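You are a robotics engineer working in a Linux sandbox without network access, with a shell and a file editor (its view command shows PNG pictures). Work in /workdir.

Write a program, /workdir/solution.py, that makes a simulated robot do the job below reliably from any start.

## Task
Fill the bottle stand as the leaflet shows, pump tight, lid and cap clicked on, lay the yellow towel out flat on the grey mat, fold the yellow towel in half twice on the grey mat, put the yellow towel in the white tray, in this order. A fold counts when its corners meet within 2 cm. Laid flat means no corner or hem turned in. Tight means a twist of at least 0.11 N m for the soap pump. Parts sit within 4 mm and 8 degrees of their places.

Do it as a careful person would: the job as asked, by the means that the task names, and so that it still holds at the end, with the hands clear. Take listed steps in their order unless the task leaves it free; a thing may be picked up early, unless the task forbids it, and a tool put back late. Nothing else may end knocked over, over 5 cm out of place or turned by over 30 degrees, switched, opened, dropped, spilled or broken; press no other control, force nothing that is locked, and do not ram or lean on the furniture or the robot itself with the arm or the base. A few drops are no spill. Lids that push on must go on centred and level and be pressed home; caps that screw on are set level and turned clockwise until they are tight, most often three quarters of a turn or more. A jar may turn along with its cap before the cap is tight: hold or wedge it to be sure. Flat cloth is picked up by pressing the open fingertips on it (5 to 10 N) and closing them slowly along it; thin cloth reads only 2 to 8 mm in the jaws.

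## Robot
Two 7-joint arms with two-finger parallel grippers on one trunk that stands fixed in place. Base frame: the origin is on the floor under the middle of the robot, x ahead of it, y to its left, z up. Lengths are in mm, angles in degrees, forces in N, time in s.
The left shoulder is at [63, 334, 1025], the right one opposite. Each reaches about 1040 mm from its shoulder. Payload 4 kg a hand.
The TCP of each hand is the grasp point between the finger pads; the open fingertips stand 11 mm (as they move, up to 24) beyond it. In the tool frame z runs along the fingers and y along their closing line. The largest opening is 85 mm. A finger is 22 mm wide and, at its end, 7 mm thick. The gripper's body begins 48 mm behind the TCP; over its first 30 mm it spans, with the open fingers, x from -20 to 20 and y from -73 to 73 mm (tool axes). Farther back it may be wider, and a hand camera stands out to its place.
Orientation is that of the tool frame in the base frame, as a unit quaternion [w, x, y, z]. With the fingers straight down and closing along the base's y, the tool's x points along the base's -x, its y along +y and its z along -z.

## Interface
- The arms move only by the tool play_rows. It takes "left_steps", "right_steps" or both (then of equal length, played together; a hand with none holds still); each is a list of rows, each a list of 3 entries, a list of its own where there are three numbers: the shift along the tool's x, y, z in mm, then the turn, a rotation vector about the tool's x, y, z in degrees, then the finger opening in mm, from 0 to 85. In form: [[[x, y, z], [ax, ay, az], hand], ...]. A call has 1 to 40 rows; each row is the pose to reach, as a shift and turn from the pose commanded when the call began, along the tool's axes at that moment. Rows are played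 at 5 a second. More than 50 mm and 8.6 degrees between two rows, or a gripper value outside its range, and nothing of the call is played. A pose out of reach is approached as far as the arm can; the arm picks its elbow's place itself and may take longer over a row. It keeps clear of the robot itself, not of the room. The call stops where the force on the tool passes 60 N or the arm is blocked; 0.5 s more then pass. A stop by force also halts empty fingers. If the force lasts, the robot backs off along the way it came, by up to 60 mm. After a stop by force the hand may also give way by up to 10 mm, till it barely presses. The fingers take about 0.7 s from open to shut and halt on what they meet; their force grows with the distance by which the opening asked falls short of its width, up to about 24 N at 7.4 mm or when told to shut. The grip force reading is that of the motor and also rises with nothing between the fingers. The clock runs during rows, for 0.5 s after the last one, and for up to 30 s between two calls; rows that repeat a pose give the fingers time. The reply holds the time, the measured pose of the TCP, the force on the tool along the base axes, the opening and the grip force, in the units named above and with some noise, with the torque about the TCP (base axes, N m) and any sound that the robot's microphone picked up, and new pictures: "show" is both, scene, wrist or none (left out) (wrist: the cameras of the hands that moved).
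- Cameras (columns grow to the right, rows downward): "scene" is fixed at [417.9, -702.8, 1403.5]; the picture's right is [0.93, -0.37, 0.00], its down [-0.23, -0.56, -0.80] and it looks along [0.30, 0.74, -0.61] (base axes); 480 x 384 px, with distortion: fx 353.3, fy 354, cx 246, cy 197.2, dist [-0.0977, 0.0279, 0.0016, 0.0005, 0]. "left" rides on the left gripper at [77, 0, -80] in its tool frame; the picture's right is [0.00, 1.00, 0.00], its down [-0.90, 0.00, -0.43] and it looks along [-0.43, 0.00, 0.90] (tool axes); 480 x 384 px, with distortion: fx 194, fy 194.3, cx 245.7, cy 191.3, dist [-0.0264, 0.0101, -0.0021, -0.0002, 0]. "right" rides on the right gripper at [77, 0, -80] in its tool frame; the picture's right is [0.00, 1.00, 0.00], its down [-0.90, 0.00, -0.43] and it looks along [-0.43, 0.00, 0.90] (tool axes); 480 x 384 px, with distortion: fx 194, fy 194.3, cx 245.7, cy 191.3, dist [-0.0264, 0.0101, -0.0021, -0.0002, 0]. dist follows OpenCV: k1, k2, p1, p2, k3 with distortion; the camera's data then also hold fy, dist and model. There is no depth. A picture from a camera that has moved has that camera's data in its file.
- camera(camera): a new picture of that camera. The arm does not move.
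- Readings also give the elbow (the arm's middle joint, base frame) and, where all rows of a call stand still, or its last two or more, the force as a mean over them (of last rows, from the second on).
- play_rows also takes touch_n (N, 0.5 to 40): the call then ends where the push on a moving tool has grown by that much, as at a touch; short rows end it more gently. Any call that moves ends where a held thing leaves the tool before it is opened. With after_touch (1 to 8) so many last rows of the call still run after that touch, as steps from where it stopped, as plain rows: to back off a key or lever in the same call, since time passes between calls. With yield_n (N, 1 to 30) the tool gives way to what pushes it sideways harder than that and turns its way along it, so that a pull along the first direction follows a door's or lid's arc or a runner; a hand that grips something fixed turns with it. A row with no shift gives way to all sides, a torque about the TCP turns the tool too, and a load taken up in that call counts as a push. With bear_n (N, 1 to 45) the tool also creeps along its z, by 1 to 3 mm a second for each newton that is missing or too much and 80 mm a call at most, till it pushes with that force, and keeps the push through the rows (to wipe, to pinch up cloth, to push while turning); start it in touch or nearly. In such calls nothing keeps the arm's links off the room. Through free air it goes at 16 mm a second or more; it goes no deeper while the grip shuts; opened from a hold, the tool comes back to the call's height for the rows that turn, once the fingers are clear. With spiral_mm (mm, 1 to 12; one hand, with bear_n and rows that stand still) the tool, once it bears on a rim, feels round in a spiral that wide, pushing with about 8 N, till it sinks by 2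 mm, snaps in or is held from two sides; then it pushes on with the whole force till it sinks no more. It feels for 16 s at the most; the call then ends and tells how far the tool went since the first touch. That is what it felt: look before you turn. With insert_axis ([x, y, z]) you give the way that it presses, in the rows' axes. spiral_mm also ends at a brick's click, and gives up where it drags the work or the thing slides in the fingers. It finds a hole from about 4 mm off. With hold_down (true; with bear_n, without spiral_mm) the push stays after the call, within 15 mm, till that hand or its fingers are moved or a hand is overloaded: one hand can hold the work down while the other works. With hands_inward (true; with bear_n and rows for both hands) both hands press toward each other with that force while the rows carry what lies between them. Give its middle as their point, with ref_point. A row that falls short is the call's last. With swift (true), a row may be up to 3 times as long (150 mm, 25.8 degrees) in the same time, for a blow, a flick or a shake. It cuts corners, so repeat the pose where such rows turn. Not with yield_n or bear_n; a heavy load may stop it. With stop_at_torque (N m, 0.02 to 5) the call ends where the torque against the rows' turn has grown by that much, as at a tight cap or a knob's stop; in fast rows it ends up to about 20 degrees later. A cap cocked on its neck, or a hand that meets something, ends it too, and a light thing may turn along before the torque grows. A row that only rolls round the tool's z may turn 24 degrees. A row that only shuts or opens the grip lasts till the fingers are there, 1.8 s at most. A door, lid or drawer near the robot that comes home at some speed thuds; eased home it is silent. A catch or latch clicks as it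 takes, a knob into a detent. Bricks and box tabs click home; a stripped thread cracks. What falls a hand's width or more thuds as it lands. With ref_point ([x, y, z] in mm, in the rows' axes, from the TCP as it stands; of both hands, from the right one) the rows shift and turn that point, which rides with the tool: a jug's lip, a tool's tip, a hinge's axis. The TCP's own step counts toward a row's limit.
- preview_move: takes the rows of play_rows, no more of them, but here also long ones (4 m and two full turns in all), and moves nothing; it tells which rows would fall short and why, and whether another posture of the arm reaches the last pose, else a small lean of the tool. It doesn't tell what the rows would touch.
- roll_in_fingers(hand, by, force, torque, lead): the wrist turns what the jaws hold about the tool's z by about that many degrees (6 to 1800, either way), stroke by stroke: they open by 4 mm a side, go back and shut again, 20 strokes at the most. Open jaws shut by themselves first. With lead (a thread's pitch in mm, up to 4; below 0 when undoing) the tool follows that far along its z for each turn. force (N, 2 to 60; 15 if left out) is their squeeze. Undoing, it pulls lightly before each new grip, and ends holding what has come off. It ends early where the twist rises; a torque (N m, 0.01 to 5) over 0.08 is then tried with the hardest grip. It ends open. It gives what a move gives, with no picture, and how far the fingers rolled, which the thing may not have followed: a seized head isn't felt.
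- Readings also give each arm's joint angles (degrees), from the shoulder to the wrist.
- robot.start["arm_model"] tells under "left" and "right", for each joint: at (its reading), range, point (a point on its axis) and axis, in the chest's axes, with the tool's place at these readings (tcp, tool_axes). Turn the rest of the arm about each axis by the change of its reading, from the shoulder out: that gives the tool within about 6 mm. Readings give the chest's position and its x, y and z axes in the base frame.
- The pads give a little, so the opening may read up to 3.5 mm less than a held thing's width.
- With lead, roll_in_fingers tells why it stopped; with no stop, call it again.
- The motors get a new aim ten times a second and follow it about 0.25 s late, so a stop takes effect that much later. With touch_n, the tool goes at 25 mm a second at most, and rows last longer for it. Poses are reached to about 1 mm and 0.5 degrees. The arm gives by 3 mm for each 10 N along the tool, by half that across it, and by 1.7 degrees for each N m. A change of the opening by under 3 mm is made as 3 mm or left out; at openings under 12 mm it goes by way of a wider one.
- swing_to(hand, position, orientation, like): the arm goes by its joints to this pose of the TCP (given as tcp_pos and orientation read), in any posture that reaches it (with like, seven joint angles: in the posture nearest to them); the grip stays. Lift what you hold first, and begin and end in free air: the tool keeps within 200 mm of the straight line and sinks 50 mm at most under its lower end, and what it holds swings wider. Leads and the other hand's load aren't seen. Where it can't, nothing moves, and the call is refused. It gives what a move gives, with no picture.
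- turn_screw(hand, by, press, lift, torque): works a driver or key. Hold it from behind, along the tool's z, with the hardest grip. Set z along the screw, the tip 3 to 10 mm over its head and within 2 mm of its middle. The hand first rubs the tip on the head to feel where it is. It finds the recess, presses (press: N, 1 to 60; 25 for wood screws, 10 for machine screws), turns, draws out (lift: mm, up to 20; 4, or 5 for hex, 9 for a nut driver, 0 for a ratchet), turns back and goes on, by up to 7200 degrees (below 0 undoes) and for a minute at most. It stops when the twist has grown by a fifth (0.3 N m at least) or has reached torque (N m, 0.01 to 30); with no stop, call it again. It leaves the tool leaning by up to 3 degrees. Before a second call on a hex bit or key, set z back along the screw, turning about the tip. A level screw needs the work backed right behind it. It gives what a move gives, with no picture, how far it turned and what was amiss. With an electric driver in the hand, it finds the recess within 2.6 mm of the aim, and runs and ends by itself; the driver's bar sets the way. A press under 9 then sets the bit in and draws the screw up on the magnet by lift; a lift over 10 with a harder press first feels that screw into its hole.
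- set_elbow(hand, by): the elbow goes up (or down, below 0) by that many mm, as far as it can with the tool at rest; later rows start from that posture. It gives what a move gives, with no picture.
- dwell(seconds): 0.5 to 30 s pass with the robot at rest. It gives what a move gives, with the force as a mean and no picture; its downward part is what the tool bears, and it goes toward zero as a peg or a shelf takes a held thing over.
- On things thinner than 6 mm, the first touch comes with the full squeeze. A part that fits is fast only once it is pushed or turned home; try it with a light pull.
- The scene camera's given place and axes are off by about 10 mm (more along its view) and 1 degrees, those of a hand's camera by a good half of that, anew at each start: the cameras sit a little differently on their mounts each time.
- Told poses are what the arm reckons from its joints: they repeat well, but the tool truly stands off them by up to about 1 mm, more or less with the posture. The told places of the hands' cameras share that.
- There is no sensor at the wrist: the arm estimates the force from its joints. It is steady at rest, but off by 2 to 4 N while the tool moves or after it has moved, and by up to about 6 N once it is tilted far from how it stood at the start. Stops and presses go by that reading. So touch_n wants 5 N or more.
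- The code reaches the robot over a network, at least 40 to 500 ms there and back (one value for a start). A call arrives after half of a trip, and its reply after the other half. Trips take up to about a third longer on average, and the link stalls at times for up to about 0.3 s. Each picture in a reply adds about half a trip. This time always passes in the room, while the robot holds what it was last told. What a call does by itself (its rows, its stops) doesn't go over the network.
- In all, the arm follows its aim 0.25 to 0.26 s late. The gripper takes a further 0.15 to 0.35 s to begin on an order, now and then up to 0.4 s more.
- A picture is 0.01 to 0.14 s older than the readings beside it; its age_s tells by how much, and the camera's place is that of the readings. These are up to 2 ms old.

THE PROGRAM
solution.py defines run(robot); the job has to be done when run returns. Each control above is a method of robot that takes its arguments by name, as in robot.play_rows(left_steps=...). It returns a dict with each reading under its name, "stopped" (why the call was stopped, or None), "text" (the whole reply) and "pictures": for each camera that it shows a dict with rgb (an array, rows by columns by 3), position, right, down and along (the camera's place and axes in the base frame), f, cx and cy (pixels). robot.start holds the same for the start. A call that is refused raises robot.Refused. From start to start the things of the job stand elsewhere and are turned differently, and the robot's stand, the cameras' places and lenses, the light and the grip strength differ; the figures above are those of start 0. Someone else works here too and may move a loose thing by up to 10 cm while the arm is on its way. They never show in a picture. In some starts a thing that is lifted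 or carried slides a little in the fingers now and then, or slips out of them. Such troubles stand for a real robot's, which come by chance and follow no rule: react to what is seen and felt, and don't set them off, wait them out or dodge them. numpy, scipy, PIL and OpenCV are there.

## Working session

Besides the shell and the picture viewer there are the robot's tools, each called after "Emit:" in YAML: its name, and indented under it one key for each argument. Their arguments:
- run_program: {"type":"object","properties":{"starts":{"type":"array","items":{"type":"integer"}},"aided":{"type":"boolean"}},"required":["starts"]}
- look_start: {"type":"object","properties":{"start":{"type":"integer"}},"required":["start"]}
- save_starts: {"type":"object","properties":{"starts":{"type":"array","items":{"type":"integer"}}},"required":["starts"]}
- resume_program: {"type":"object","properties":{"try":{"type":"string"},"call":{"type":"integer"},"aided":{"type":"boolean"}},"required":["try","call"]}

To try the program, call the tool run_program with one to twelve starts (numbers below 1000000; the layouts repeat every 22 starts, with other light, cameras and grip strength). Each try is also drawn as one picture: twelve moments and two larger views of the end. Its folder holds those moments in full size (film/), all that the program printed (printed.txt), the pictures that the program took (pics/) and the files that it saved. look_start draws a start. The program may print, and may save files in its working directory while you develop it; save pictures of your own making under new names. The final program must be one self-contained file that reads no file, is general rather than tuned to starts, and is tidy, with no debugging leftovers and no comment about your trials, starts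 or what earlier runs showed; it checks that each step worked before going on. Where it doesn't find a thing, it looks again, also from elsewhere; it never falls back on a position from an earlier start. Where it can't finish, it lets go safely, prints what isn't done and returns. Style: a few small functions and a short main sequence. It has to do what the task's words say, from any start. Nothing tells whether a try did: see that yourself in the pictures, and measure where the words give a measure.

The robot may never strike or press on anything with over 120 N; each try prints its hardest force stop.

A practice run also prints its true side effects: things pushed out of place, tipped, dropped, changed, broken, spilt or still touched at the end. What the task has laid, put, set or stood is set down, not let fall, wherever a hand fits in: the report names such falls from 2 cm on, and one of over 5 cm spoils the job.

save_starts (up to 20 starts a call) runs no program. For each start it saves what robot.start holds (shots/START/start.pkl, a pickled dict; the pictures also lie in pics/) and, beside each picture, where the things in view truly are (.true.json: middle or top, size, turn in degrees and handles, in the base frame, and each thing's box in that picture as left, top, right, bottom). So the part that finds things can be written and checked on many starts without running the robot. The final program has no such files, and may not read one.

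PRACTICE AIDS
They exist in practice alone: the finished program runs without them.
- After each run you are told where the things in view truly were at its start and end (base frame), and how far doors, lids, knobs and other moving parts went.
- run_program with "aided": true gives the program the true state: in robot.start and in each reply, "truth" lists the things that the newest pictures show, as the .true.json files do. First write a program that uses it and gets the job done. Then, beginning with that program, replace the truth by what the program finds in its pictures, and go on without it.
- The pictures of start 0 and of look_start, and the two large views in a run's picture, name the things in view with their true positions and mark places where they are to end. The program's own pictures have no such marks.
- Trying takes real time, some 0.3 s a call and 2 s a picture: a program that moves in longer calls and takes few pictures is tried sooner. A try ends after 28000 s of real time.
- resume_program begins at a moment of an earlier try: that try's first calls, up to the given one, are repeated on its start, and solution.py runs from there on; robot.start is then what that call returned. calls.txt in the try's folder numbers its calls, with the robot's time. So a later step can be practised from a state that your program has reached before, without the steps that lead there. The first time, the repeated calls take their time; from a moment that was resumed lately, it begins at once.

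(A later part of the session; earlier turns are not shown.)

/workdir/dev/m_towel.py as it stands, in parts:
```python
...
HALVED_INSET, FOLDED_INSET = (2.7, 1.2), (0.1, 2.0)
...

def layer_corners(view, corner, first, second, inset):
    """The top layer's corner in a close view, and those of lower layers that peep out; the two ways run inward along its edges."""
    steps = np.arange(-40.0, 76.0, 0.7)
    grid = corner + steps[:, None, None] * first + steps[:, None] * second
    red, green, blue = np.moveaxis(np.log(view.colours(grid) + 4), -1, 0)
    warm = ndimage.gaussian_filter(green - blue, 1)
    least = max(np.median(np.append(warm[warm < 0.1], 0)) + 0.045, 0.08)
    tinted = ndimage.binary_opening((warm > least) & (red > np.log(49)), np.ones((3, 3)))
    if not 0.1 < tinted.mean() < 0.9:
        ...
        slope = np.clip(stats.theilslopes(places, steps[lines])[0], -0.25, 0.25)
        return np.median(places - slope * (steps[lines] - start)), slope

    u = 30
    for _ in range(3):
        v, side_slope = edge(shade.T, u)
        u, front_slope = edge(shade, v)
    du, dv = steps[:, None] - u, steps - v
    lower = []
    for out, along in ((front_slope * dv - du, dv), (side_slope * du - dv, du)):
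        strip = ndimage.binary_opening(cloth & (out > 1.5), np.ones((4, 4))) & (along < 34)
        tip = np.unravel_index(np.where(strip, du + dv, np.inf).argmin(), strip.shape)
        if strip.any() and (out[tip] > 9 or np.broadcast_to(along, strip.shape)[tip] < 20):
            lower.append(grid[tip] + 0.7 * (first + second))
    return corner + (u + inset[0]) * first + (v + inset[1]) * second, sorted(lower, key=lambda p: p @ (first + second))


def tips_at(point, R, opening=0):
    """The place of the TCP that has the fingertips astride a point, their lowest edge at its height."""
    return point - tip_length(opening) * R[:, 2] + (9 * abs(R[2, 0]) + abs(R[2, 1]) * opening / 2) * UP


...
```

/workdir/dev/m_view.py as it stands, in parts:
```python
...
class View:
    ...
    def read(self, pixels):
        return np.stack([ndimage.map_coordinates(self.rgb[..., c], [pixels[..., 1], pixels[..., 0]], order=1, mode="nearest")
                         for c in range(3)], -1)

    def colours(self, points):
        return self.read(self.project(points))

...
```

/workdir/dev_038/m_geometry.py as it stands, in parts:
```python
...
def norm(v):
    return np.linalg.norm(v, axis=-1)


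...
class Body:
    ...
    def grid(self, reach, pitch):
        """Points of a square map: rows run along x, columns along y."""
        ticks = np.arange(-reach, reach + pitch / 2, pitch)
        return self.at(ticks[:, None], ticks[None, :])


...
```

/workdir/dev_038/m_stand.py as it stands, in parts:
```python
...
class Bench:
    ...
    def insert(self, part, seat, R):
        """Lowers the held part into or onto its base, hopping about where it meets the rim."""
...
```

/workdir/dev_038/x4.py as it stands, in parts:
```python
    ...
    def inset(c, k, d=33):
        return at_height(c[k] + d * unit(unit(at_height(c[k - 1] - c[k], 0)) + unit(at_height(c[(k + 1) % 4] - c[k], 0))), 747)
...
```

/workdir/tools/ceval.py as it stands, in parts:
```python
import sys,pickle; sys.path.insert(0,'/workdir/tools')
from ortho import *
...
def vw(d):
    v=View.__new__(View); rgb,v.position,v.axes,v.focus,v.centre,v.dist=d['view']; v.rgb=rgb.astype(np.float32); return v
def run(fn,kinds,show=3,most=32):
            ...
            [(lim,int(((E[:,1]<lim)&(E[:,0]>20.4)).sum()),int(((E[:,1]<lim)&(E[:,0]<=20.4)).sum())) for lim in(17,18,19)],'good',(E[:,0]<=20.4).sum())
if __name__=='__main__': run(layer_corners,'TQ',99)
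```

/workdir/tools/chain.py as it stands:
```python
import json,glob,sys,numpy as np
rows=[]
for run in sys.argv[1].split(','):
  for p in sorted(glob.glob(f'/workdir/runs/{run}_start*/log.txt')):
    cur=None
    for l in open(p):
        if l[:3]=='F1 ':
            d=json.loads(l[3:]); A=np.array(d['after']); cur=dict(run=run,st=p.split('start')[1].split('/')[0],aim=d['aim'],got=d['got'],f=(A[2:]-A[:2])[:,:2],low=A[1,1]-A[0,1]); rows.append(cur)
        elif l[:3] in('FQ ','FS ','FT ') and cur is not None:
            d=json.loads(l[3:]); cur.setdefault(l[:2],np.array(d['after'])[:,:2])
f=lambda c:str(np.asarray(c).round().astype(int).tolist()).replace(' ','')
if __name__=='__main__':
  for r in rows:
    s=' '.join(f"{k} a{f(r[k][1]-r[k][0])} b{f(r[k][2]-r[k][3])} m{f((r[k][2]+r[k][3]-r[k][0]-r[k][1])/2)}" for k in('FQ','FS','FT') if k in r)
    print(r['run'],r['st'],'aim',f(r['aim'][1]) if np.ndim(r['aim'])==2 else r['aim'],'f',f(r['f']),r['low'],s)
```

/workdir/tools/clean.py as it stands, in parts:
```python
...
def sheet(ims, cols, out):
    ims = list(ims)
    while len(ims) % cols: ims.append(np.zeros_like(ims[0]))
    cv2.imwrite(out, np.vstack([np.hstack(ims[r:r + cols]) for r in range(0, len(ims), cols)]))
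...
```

```bash
cd /workdir; cat > tools/cnew.py <<'E'
import sys,inspect,re; sys.path.insert(0,'/workdir/tools')
from ceval import *
src=open('/workdir/dev/m_towel.py').read(); src=src[src.index('def layer_corners'):src.index('def tips_at')]
head=src[:src.index('    lower = []')]
K=dict(thr=0.06,s2=3.5,push=0.7,out=1.5,far=36); DBG={}
exec(head+'''    fine, coarse = (ndimage.gaussian_filter(cloth - 0.5, blur) for blur in (1.2, K['s2']))
    beyond = (np.maximum(front_slope * dv - du, side_slope * du - dv) > K['out']) & (np.maximum(du, dv) < K['far'])
    bend = (1.2 / K['s2'] * fine - coarse) * (beyond & (abs(fine) < 0.2) & (np.minimum(*np.gradient(coarse)) > 0))
    tips = grid[(bend > K['thr']) & (bend == ndimage.maximum_filter(bend, 7))] + K['push'] * (first + second)
    DBG.update(grid=grid,cloth=cloth,bend=bend,tips=tips)
    return corner + (u + inset[0]) * first + (v + inset[1]) * second, sorted(tips, key=lambda p: p @ (first + second))
''',globals())
def pic(d):
    v=vw(d); top,lower=layer_corners(v,d['corner'],*d['ways'],HALVED_INSET if d['kind']=='H' else FOLDED_INSET); g=DBG['grid'][12:135,12:135]
    im=cv2.resize(np.clip(v.colours(g),0,255).astype(np.uint8)[...,::-1],None,fx=2.6,fy=2.6)
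    for c in cv2.findContours(DBG['cloth'][12:135,12:135].astype(np.uint8),cv2.RETR_LIST,cv2.CHAIN_APPROX_NONE)[0]:
        for p in c[::2,0]: im[min(319,int((p[1]+.5)*2.6)),min(319,int((p[0]+.5)*2.6))]=(255,255,0)
    P=lambda p:tuple(int((x/0.7+.5)*2.6) for x in np.linalg.lstsq(np.array(d['ways'])[::-1,:2].T,(p-g[0,0])[:2],rcond=None)[0])
    for p in d['c']: cv2.circle(im,P(p),2,(0,0,255),-1)
    for p in lower: cv2.circle(im,P(p),6,(255,0,0),1)
    cv2.circle(im,P(top),6,(0,128,0),1); cv2.putText(im,d['name'],(3,14),0,.5,(0,0,0),1); return im
if __name__=='__main__':
    for a in sys.argv[2:]: k,v=a.split('='); K[k]=float(v)
    run(layer_corners,'TQ',float(sys.argv[1]))
E
for t in 0.04 0.06 0.08; do python3 tools/cnew.py 99 thr=$t; done; python3 tools/cnew.py 2.8 thr=0.05 | cut -c1-170
```

```text
== T 67 median 0.8 within2 27 under 7 over 24 [(17, 2, 18), (18, 3, 22), (19, 3, 26)] good 42
== Q 51 median 1.4 within2 14 under 14 over 20 [(17, 5, 23), (18, 5, 26), (19, 5, 26)] good 43
== T 67 median -0.9 within2 39 under 10 over 5 [(17, 2, 27), (18, 4, 30), (19, 4, 35)] good 42
== Q 51 median -0.3 within2 21 under 17 over 5 [(17, 5, 33), (18, 5, 36), (19, 5, 36)] good 43
== T 67 median -1.2 within2 38 under 15 over 5 [(17, 4, 28), (18, 7, 31), (19, 7, 36)] good 42
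== Q 51 median -0.6 within2 23 under 19 over 1 [(17, 5, 36), (18, 5, 38), (19, 5, 39)] good 43
T 5U S24 seen58 true [[10,-5],[15,-17],[-1,-20]] top [0,-24] lower [[19,-8],[16,-18],[-32,9]]
T 11A S16 seen13 true [[-1,1],[7,-4],[15,0]] top [2,0] lower [[14,-1]]
T 13L S26 seen23 true [[24,6],[25,0],[22,-4]] top [0,0] lower [[23,6]]
T 14A S12 seen24 true [[4,2],[8,-1],[12,2]] top [-1,-2] lower [[13,1],[9,3],[-11,2]]
T 17U S20 seen0 true [[19,-1],[17,-5],[18,-6]] top [1,0] lower []
T 23U S31 seen49 true [[9,30],[8,12],[20,6]] top [0,0] lower [[8,30],[21,7],[20,-16]]
T 34U S18 seen24 true [[11,7],[15,6],[12,16]] top [0,-4] lower [[18,15]]
T 40U S28 seen35 true [[0,8],[2,3],[20,-10]] top [-1,-3] lower [[2,7],[19,-11],[20,-22]]
T 41A S18 seen13 true [[-5,2],[5,1],[13,-1]] top [0,-1] lower [[12,-3]]
T 43T S15 seen32 true [[3,3],[9,1],[14,-6]] top [2,0] lower [[8,0],[15,-7],[17,-28]]
T 035_18:104 S19 seen33 true [[2,1],[17,-5],[7,0]] top [1,-1] lower [[18,-6],[2,2],[-12,1]]
T 035_25:224 S29 seen77 true [[26,2],[28,9],[28,4]] top [-20,-54] lower [[26,8],[29,2]]
T 035_3:121 S28 seen32 true [[-8,1],[13,-4],[-14,2]] top [1,-2] lower [[13,-5],[-5,6],[-9,7],[-14,10]]
T 035_32:120 S16 seen26 true [[10,-11],[4,-1],[14,-6]] top [2,0] lower [[16,-3],[-2,4],[-8,3]]
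T 035_35:119 S13 seen10 true [[-2,1],[4,-1],[11,2]] top [1,-1] lower [[11,1]]
T 036_100:438 S20 seen13 true [[-1,-12],[5,-7],[14,-1]] top [-1,1] lower [[12,1]]
T 036_102:487 S25 seen9 true [[4,-20],[11,3],[10,-11]] top [0,0] lower [[8,1]]
T 037_119:355 S21 seen18 true [[11,-18],[11,-2],[19,-5]] top [1,-2] lower [[18,-6],[8,-2]]
T 037_137:139 S14 seen38 true [[12,-9],[11,-7],[14,-1]] top [1,1] lower [[13,1],[-25,6]]
T 038_210 S32 seen17 true [[19,-8],[21,-25],[18,-3]] top [-2,0] lower [[16,-4]]
T 038_211 S18 seen32 true [[0,4],[7,1],[13,-7]] top [0,1] lower [[5,3],[13,-6],[-4,6],[13,-20]]
T 038_217 S24 seen16 true [[8,-2],[10,-22],[17,-6]] top [0,-3] lower [[16,-6],[5,-2]]
T 038_219 S20 seen23 true [[5,10],[16,5],[17,-3]] top [0,-1] lower [[16,4],[19,-4],[3,10]]
== T 67 median -0.5 within2 34 under 9 over 12 [(17, 2, 23), (18, 4, 26), (19, 4, 31)] good 42
Q 035_10:112 S17 seen11 true [[-6,-6],[1,-4],[10,1]] top [0,-1] lower [[10,0]]
Q 035_16:201 S17 seen50 true [[9,-8],[13,-10],[16,-6]] top [1,2] lower [[17,-6],[2,1],[19,-18],[-26,6]]
Q 035_18:79 S16 seen9 true [[-6,-6],[9,-5],[2,-2]] top [0,0] lower [[8,-4]]
Q 035_3:96 S21 seen16 true [[-3,-11],[-3,-2],[16,-3]] top [2,0] lower [[17,-1]]
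Q 035_32:95 S17 seen30 true [[6,-14],[3,0],[14,0]] top [-1,3] lower [[14,3],[-16,7]]
Q 036_100:413 S22 seen11 true [[-5,-11],[2,-1],[10,5]] top [0,1] lower [[10,4]]
Q 036_102:462 S25 seen12 true [[2,-16],[10,-6],[11,6]] top [1,-1] lower [[11,4]]
Q 036_108:405 S22 seen11 true [[-7,-18],[10,-3],[6,-17]] top [0,1] lower [[10,-2]]
Q 036_110:445 S13 seen24 true [[7,-6],[9,1],[13,3]] top [-2,1] lower [[12,3],[-1,5],[16,-14]]
Q 037_111:258 S19 seen37 true [[7,-10],[9,1],[18,-6]] top [-1,0] lower [[19,-6],[8,1],[20,-15],[19,-25],[20,-31]]
Q 037_112:195 S28 seen16 true [[-13,-3],[-10,-2],[15,-6]] top [1,-1] lower [[16,-8]]
Q 037_113:95 S12 seen19 true [[6,2],[8,5],[12,0]] top [1,0] lower [[15,-1],[10,4],[6,6],[16,-10]]
Q 037_116:179 S18 seen14 true [[-3,0],[3,2],[15,-2]] top [0,0] lower [[14,-1],[0,3]]
Q 037_119:330 S17 seen14 true [[1,-8],[5,7],[13,4]] top [2,0] lower [[15,4],[5,8]]
Q 037_121:239 S18 seen13 true [[-6,-4],[5,-1],[9,6]] top [-2,0] lower [[9,7]]
Q 037_124:152 S19 seen12 true [[-8,4],[-1,5],[11,1]] top [0,1] lower [[10,2],[5,3],[-2,4]]
Q 037_137:111 S15 seen5 true [[-10,3],[0,0],[5,4]] top [0,3] lower [[5,4]]
Q 039_310:112 S20 seen12 true [[-8,-8],[0,3],[10,0]] top [1,0] lower [[13,1]]
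Q 039_310:351 S16 seen40 true [[-5,15],[5,11],[5,10]] top [0,-1] lower [[6,11],[-3,15],[-33,10]]
Q 039_311:95 S14 seen40 true [[2,7],[7,7],[13,4]] top [0,-1] lower [[13,4],[6,7],[-11,8],[-21,7],[-27,9]]
Q 039_311:347 S14 seen10 true [[-6,4],[3,2],[8,4]] top [-1,4] lower [[9,5]]
Q 039_313:111 S14 seen26 true [[-11,6],[1,2],[3,4]] top [0,2] lower [[3,5],[8,-12],[-12,7]]
Q 039_313:432 S17 seen28 true [[4,-7],[9,10],[13,0]] top [-1,-1] lower [[9,8],[14,1],[-12,11]]
Q 039_316:114 S16 seen12 true [[-4,7],[2,7],[12,6]] top [-1,4] lower [[11,7],[1,7]]
Q 039_316:322 S19 seen11 true [[-10,7],[0,7],[8,2]] top [0,0] lower [[11,4],[1,9]]
Q 039_317:96 S13 seen29 true [[-2,10],[3,6],[10,4]] top [-1,0] lower [[10,3],[-1,7],[13,-8],[14,-18]]
Q 039_318:117 S20 seen40 true [[-5,-5],[1,9],[14,2]] top [-1,-1] lower [[14,3],[1,9],[-26,10]]
Q 039_321:96 S10 seen41 true [[8,3],[10,4],[10,1]] top [-2,3] lower [[8,4],[-33,6]]
Q 039_322:134 S24 seen27 true [[-6,-6],[-3,-4],[17,-10]] top [2,-1] lower [[19,-12],[-2,3]]
Q 039_322:335 S20 seen26 true [[-12,6],[-3,7],[8,3]] top [0,-1] lower [[10,2],[15,-23]]
== Q 51 median 0.9 within2 17 under 15 over 14 [(17, 5, 25), (18, 5, 28), (19, 5, 29)] good 43
```

```bash
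cd /workdir; cat > tools/cshow.py <<'E'
import sys; sys.path.insert(0,'/workdir/tools')
import importlib; m=importlib.import_module(sys.argv[1]); from ceval import *
for a in sys.argv[3:]: k,v=a.split('='); m.K[k]=float(v)
sheet([m.pic(next(d for d in DATA if d['name']==n)) for n in sys.argv[2].split(',')],5,'/workdir/viz/f3.png')
E
python3 tools/cshow.py cnew 5U,14A,17U,43T,42T,12T,24T,038_211,038_213,038_215,038_210,038_217,035_3:121,037_137:139,035_32:120 thr=0.05
```

```text
(no output)
```

View /workdir/viz/f3.png

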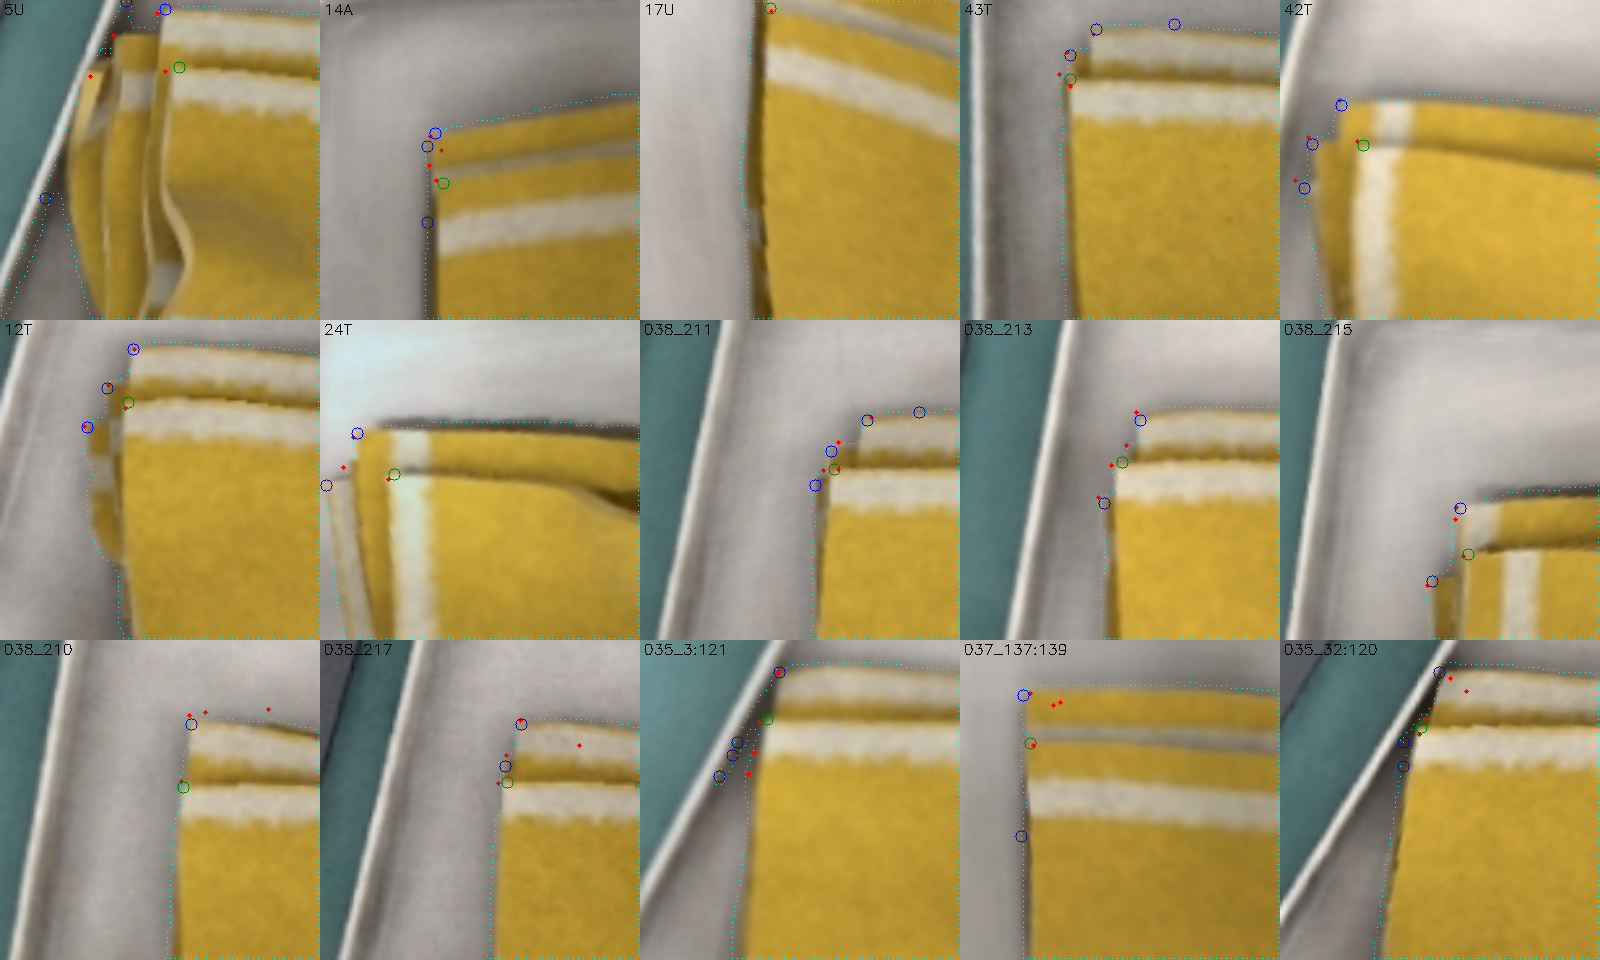

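```bash
cd /workdir; python3 - <<'E'
import re
s=open('/workdir/tools/cnew.py').read()
s=s.replace("""    fine, coarse = (ndimage.gaussian_filter(cloth - 0.5, blur) for blur in (1.2, K['s2']))""","""    halo = (ndimage.distance_transform_edt(cloth) < K['band']) & (warm < K['share'] * ndimage.maximum_filter(warm, int(K['mf'])))
    cloth = cloth & ~halo
    fine, coarse = (ndimage.gaussian_filter(cloth - 0.5, blur) for blur in (1.2, K['s2']))""").replace("K=dict(","K=dict(band=3.5,share=0.4,mf=7,")
open('/workdir/tools/cnew.py','w').write(s)
E
for a in "share=0 thr=0.06" "share=0 thr=0.068" "share=0.3 thr=0.06" "share=0.3 thr=0.07" "share=0.45 thr=0.06" "share=0.3 thr=0.06 mf=5" "share=0 thr=0.07 s2=4.5" "share=0 thr=0.08 s2=4.5" "share=0 thr=0.085 s2=5.5"; do echo $a; python3 tools/cnew.py 99 $a out=1.0; done 2>&1 | cut -c1-150
```

```text
share=0 thr=0.06
== T 67 median -0.9 within2 39 under 10 over 5 [(17, 2, 27), (18, 4, 30), (19, 4, 35)] good 42
== Q 51 median 0.6 within2 20 under 16 over 6 [(17, 5, 30), (18, 5, 33), (19, 5, 33)] good 43
share=0 thr=0.068
== T 67 median -1.2 within2 40 under 12 over 5 [(17, 3, 28), (18, 5, 31), (19, 5, 36)] good 42
== Q 51 median 0.3 within2 21 under 16 over 5 [(17, 5, 31), (18, 5, 34), (19, 5, 34)] good 43
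share=0.3 thr=0.06
== T 67 median -1.0 within2 25 under 14 over 14 [(17, 2, 23), (18, 4, 26), (19, 7, 30)] good 42
== Q 51 median -0.2 within2 25 under 16 over 4 [(17, 4, 34), (18, 4, 35), (19, 4, 36)] good 43
share=0.3 thr=0.07
== T 67 median -1.0 within2 26 under 16 over 11 [(17, 2, 25), (18, 4, 27), (19, 7, 31)] good 42
== Q 51 median -0.2 within2 26 under 17 over 2 [(17, 5, 36), (18, 5, 37), (19, 5, 38)] good 43
share=0.45 thr=0.06
== T 67 median -0.9 within2 24 under 12 over 19 [(17, 3, 21), (18, 5, 24), (19, 7, 25)] good 42
== Q 51 median 0.0 within2 24 under 12 over 12 [(17, 4, 29), (18, 4, 29), (19, 4, 30)] good 43
share=0.3 thr=0.06 mf=5
== T 67 median -0.8 within2 39 under 11 over 9 [(17, 2, 24), (18, 4, 29), (19, 4, 34)] good 42
== Q 51 median 0.5 within2 19 under 16 over 3 [(17, 5, 32), (18, 5, 35), (19, 5, 35)] good 43
share=0 thr=0.07 s2=4.5
== T 67 median -1.0 within2 40 under 13 over 4 [(17, 3, 26), (18, 5, 31), (19, 5, 36)] good 42
== Q 51 median 0.1 within2 24 under 17 over 1 [(17, 5, 34), (18, 5, 37), (19, 5, 38)] good 43
share=0 thr=0.08 s2=4.5
== T 67 median -1.0 within2 41 under 13 over 4 [(17, 3, 26), (18, 5, 31), (19, 5, 36)] good 42
== Q 51 median 0.1 within2 25 under 17 over 1 [(17, 5, 35), (18, 5, 38), (19, 5, 39)] good 43
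share=0 thr=0.085 s2=5.5
== T 67 median -1.0 within2 41 under 13 over 4 [(17, 3, 26), (18, 5, 30), (19, 5, 36)] good 42
== Q 51 median -0.2 within2 24 under 17 over 1 [(17, 5, 35), (18, 5, 38), (19, 5, 39)] good 43
```

```bash
cd /workdir; cat > tools/cH.py <<'E'
import sys; sys.path.insert(0,'/workdir/tools')
import cnew; from ceval import *
cnew.K.update(share=0,out=1.5,s2=4,thr=0.062)
for name,fn in ('old',ns['layer_corners']),('new',cnew.layer_corners):
    E=[];n=0
    for d in DATA:
        if d['kind']!='H' or sp(d['c'])>25: continue
        try: top,lower=fn(vw(d),d['corner'],*d['ways'],HALVED_INSET)
        except Trouble: continue
        A=-np.array(d['ways'])[:,:2].T; c=d['c'][np.argsort(d['c'][:,2])]; n+=1
        p=next((p for p in lower if norm((p-c[0])[:2])<12),None)
        if p is not None: E.append((p-c[0])[:2]@A)
    E=np.array(E); print(name,n,len(E),'median',np.median(E,0).round(1),'sd',E.std(0).round(1),'>4:',(norm(E)>4).sum())
DATA[:]=[d for d in DATA if d['name'][-1] in 'TU' or d['kind']=='Q']
run(cnew.layer_corners,'T',1.5); run(cnew.layer_corners,'Q',99)
E
python3 tools/cH.py | cut -c1-150
```

```text
old 112 65 median [-0.1 -1.1] sd [1.3 1.1] >4: 0
new 112 70 median [-0.5 -0.6] sd [1.6 1.3] >4: 2
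T 1U S16 seen14 true [[11,11],[11,0],[13,0]] top [-1,-3] lower [[8,8],[13,-2]]
T 5U S24 seen58 true [[10,-5],[15,-17],[-1,-20]] top [0,-24] lower [[19,-8],[16,-18],[-32,9]]
T 7T S21 seen24 true [[-3,18],[9,6],[11,2]] top [1,-3] lower [[-4,17],[7,5],[12,-1]]
T 17U S20 seen0 true [[19,-1],[17,-5],[18,-6]] top [1,0] lower []
T 20U S19 seen21 true [[16,-6],[16,-3],[18,-6]] top [1,0] lower [[21,-8]]
T 21T S27 seen25 true [[23,16],[15,6],[22,0]] top [1,0] lower [[21,15]]
T 26T S17 seen19 true [[0,17],[6,7],[13,9]] top [0,-2] lower [[12,9],[-2,17]]
T 34U S18 seen24 true [[11,7],[15,6],[12,16]] top [0,-4] lower [[18,15]]
T 40U S28 seen26 true [[0,8],[2,3],[20,-10]] top [-1,-3] lower [[2,7],[19,-11]]
== T 19 median -0.4 within2 12 under 1 over 2 [(17, 0, 5), (18, 0, 5), (19, 0, 9)] good 12
== Q 51 median 0.1 within2 21 under 17 over 4 [(17, 5, 33), (18, 5, 36), (19, 5, 36)] good 43
```

```bash
cd /workdir; python3 - <<'E'
import numpy as np, itertools, sys
sys.argv=['','035,036,037,039']; sys.path.insert(0,'tools')
from chain import rows
Q=[r for r in rows if 'FQ' in r and r['run']!='035']
for k in 'FQ','FS':
    X=np.array([[*(r[k][1]-r[k][0]),*(r[k][2]-r[k][3]),*((r[k][2]+r[k][3]-r[k][0]-r[k][1])/2)] for r in Q if k in r]); print(k,len(X),X.mean(0).round(1),X.std(0).round(1))
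print(np.corrcoef(X.T).round(1))
F=np.array([r['f'].ravel() for r in rows if r['run'] in('037','039') and abs(r['f']).max()<25]); print('F1',len(F),F.mean(0).round(1),F.std(0).round(1))
rng=np.random.default_rng(0); N=20000; mu=X.mean(0); Z=rng.multivariate_normal(0*mu,np.cov(X.T),N)
sh=rng.normal(size=(N,4,2))*[[2.3,2.2],[1,1],[1,1],[2.5,2.3]]+[[.7,6.3],[0,0],[0,0],[.5,-4]]
sp=lambda c:np.linalg.norm(c[:,:,None]-c[:,None],axis=-1).max((1,2))
def P(d):
    x=Z+mu+d; a,b,m=x[:,:2],x[:,2:4],x[:,4:]
    c=np.stack([0*a,a,m+(a+b)/2,m+(a-b)/2],1); s0,s1=sp(c),sp(c+sh); return ((s0<19)&(s1<18.5)).mean(),(s0<19).mean(),(s1<18.5).mean()
res=sorted(((P(np.array([0,y1,0,y23,mx,my])),(y1,y23,mx,my)) for y1,y23,mx,my in itertools.product((-2,0,2),(-4,-2,0),(-4,-2,0),(-2,0,1.5,3,5))),reverse=True)
for p,d in res[:5]+[r for r in res if r[1] in((0,0,0,0),(0,0,-2,0),(0,-2,-2,0))]: print(np.round(p,2),d)
for ax,bx in (0,-2),(-2,0),(2,-2),(-2,-2): print(ax,bx,np.round(P(np.array([ax,0,bx,-2,-2,1.5])),2))
E
```

```text
FQ 42 [ 6.3  3.  11.7  0.9  3.7 -0.3] [3.4 5.8 3.2 4.6 4.9 5.2]
FS 34 [ 6.1  2.2 12.8 -0.3  2.3  0.3] [3.  5.4 3.3 4.4 4.9 4.6]
[[ 1.  -0.1 -0.6  0.4  0.5  0. ]
 [-0.1  1.   0.3  0.1  0.   0.6]
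 [-0.6  0.3  1.  -0.6 -0.3  0.2]
 [ 0.4  0.1 -0.6  1.   0.1 -0. ]
 [ 0.5  0.  -0.3  0.1  1.  -0.3]
 [ 0.   0.6  0.2 -0.  -0.3  1. ]]
F1 46 [ 0.9 13.4  0.9  5.4] [4.9 2.9 7.5 4.2]
[0.63 0.76 0.72] (2, -2, -4, 3)
[0.63 0.79 0.7 ] (2, -2, -4, 1.5)
[0.63 0.78 0.71] (2, 0, -4, 3)
[0.63 0.76 0.72] (2, -2, -2, 3)
[0.63 0.77 0.7 ] (0, -2, -4, 3)
[0.59 0.8  0.64] (0, -2, -2, 0)
[0.58 0.82 0.63] (0, 0, -2, 0)
[0.55 0.77 0.6 ] (0, 0, 0, 0)
0 -2 [0.7  0.86 0.75]
-2 0 [0.64 0.81 0.7 ]
2 -2 [0.66 0.83 0.72]
-2 -2 [0.72 0.87 0.77]
```

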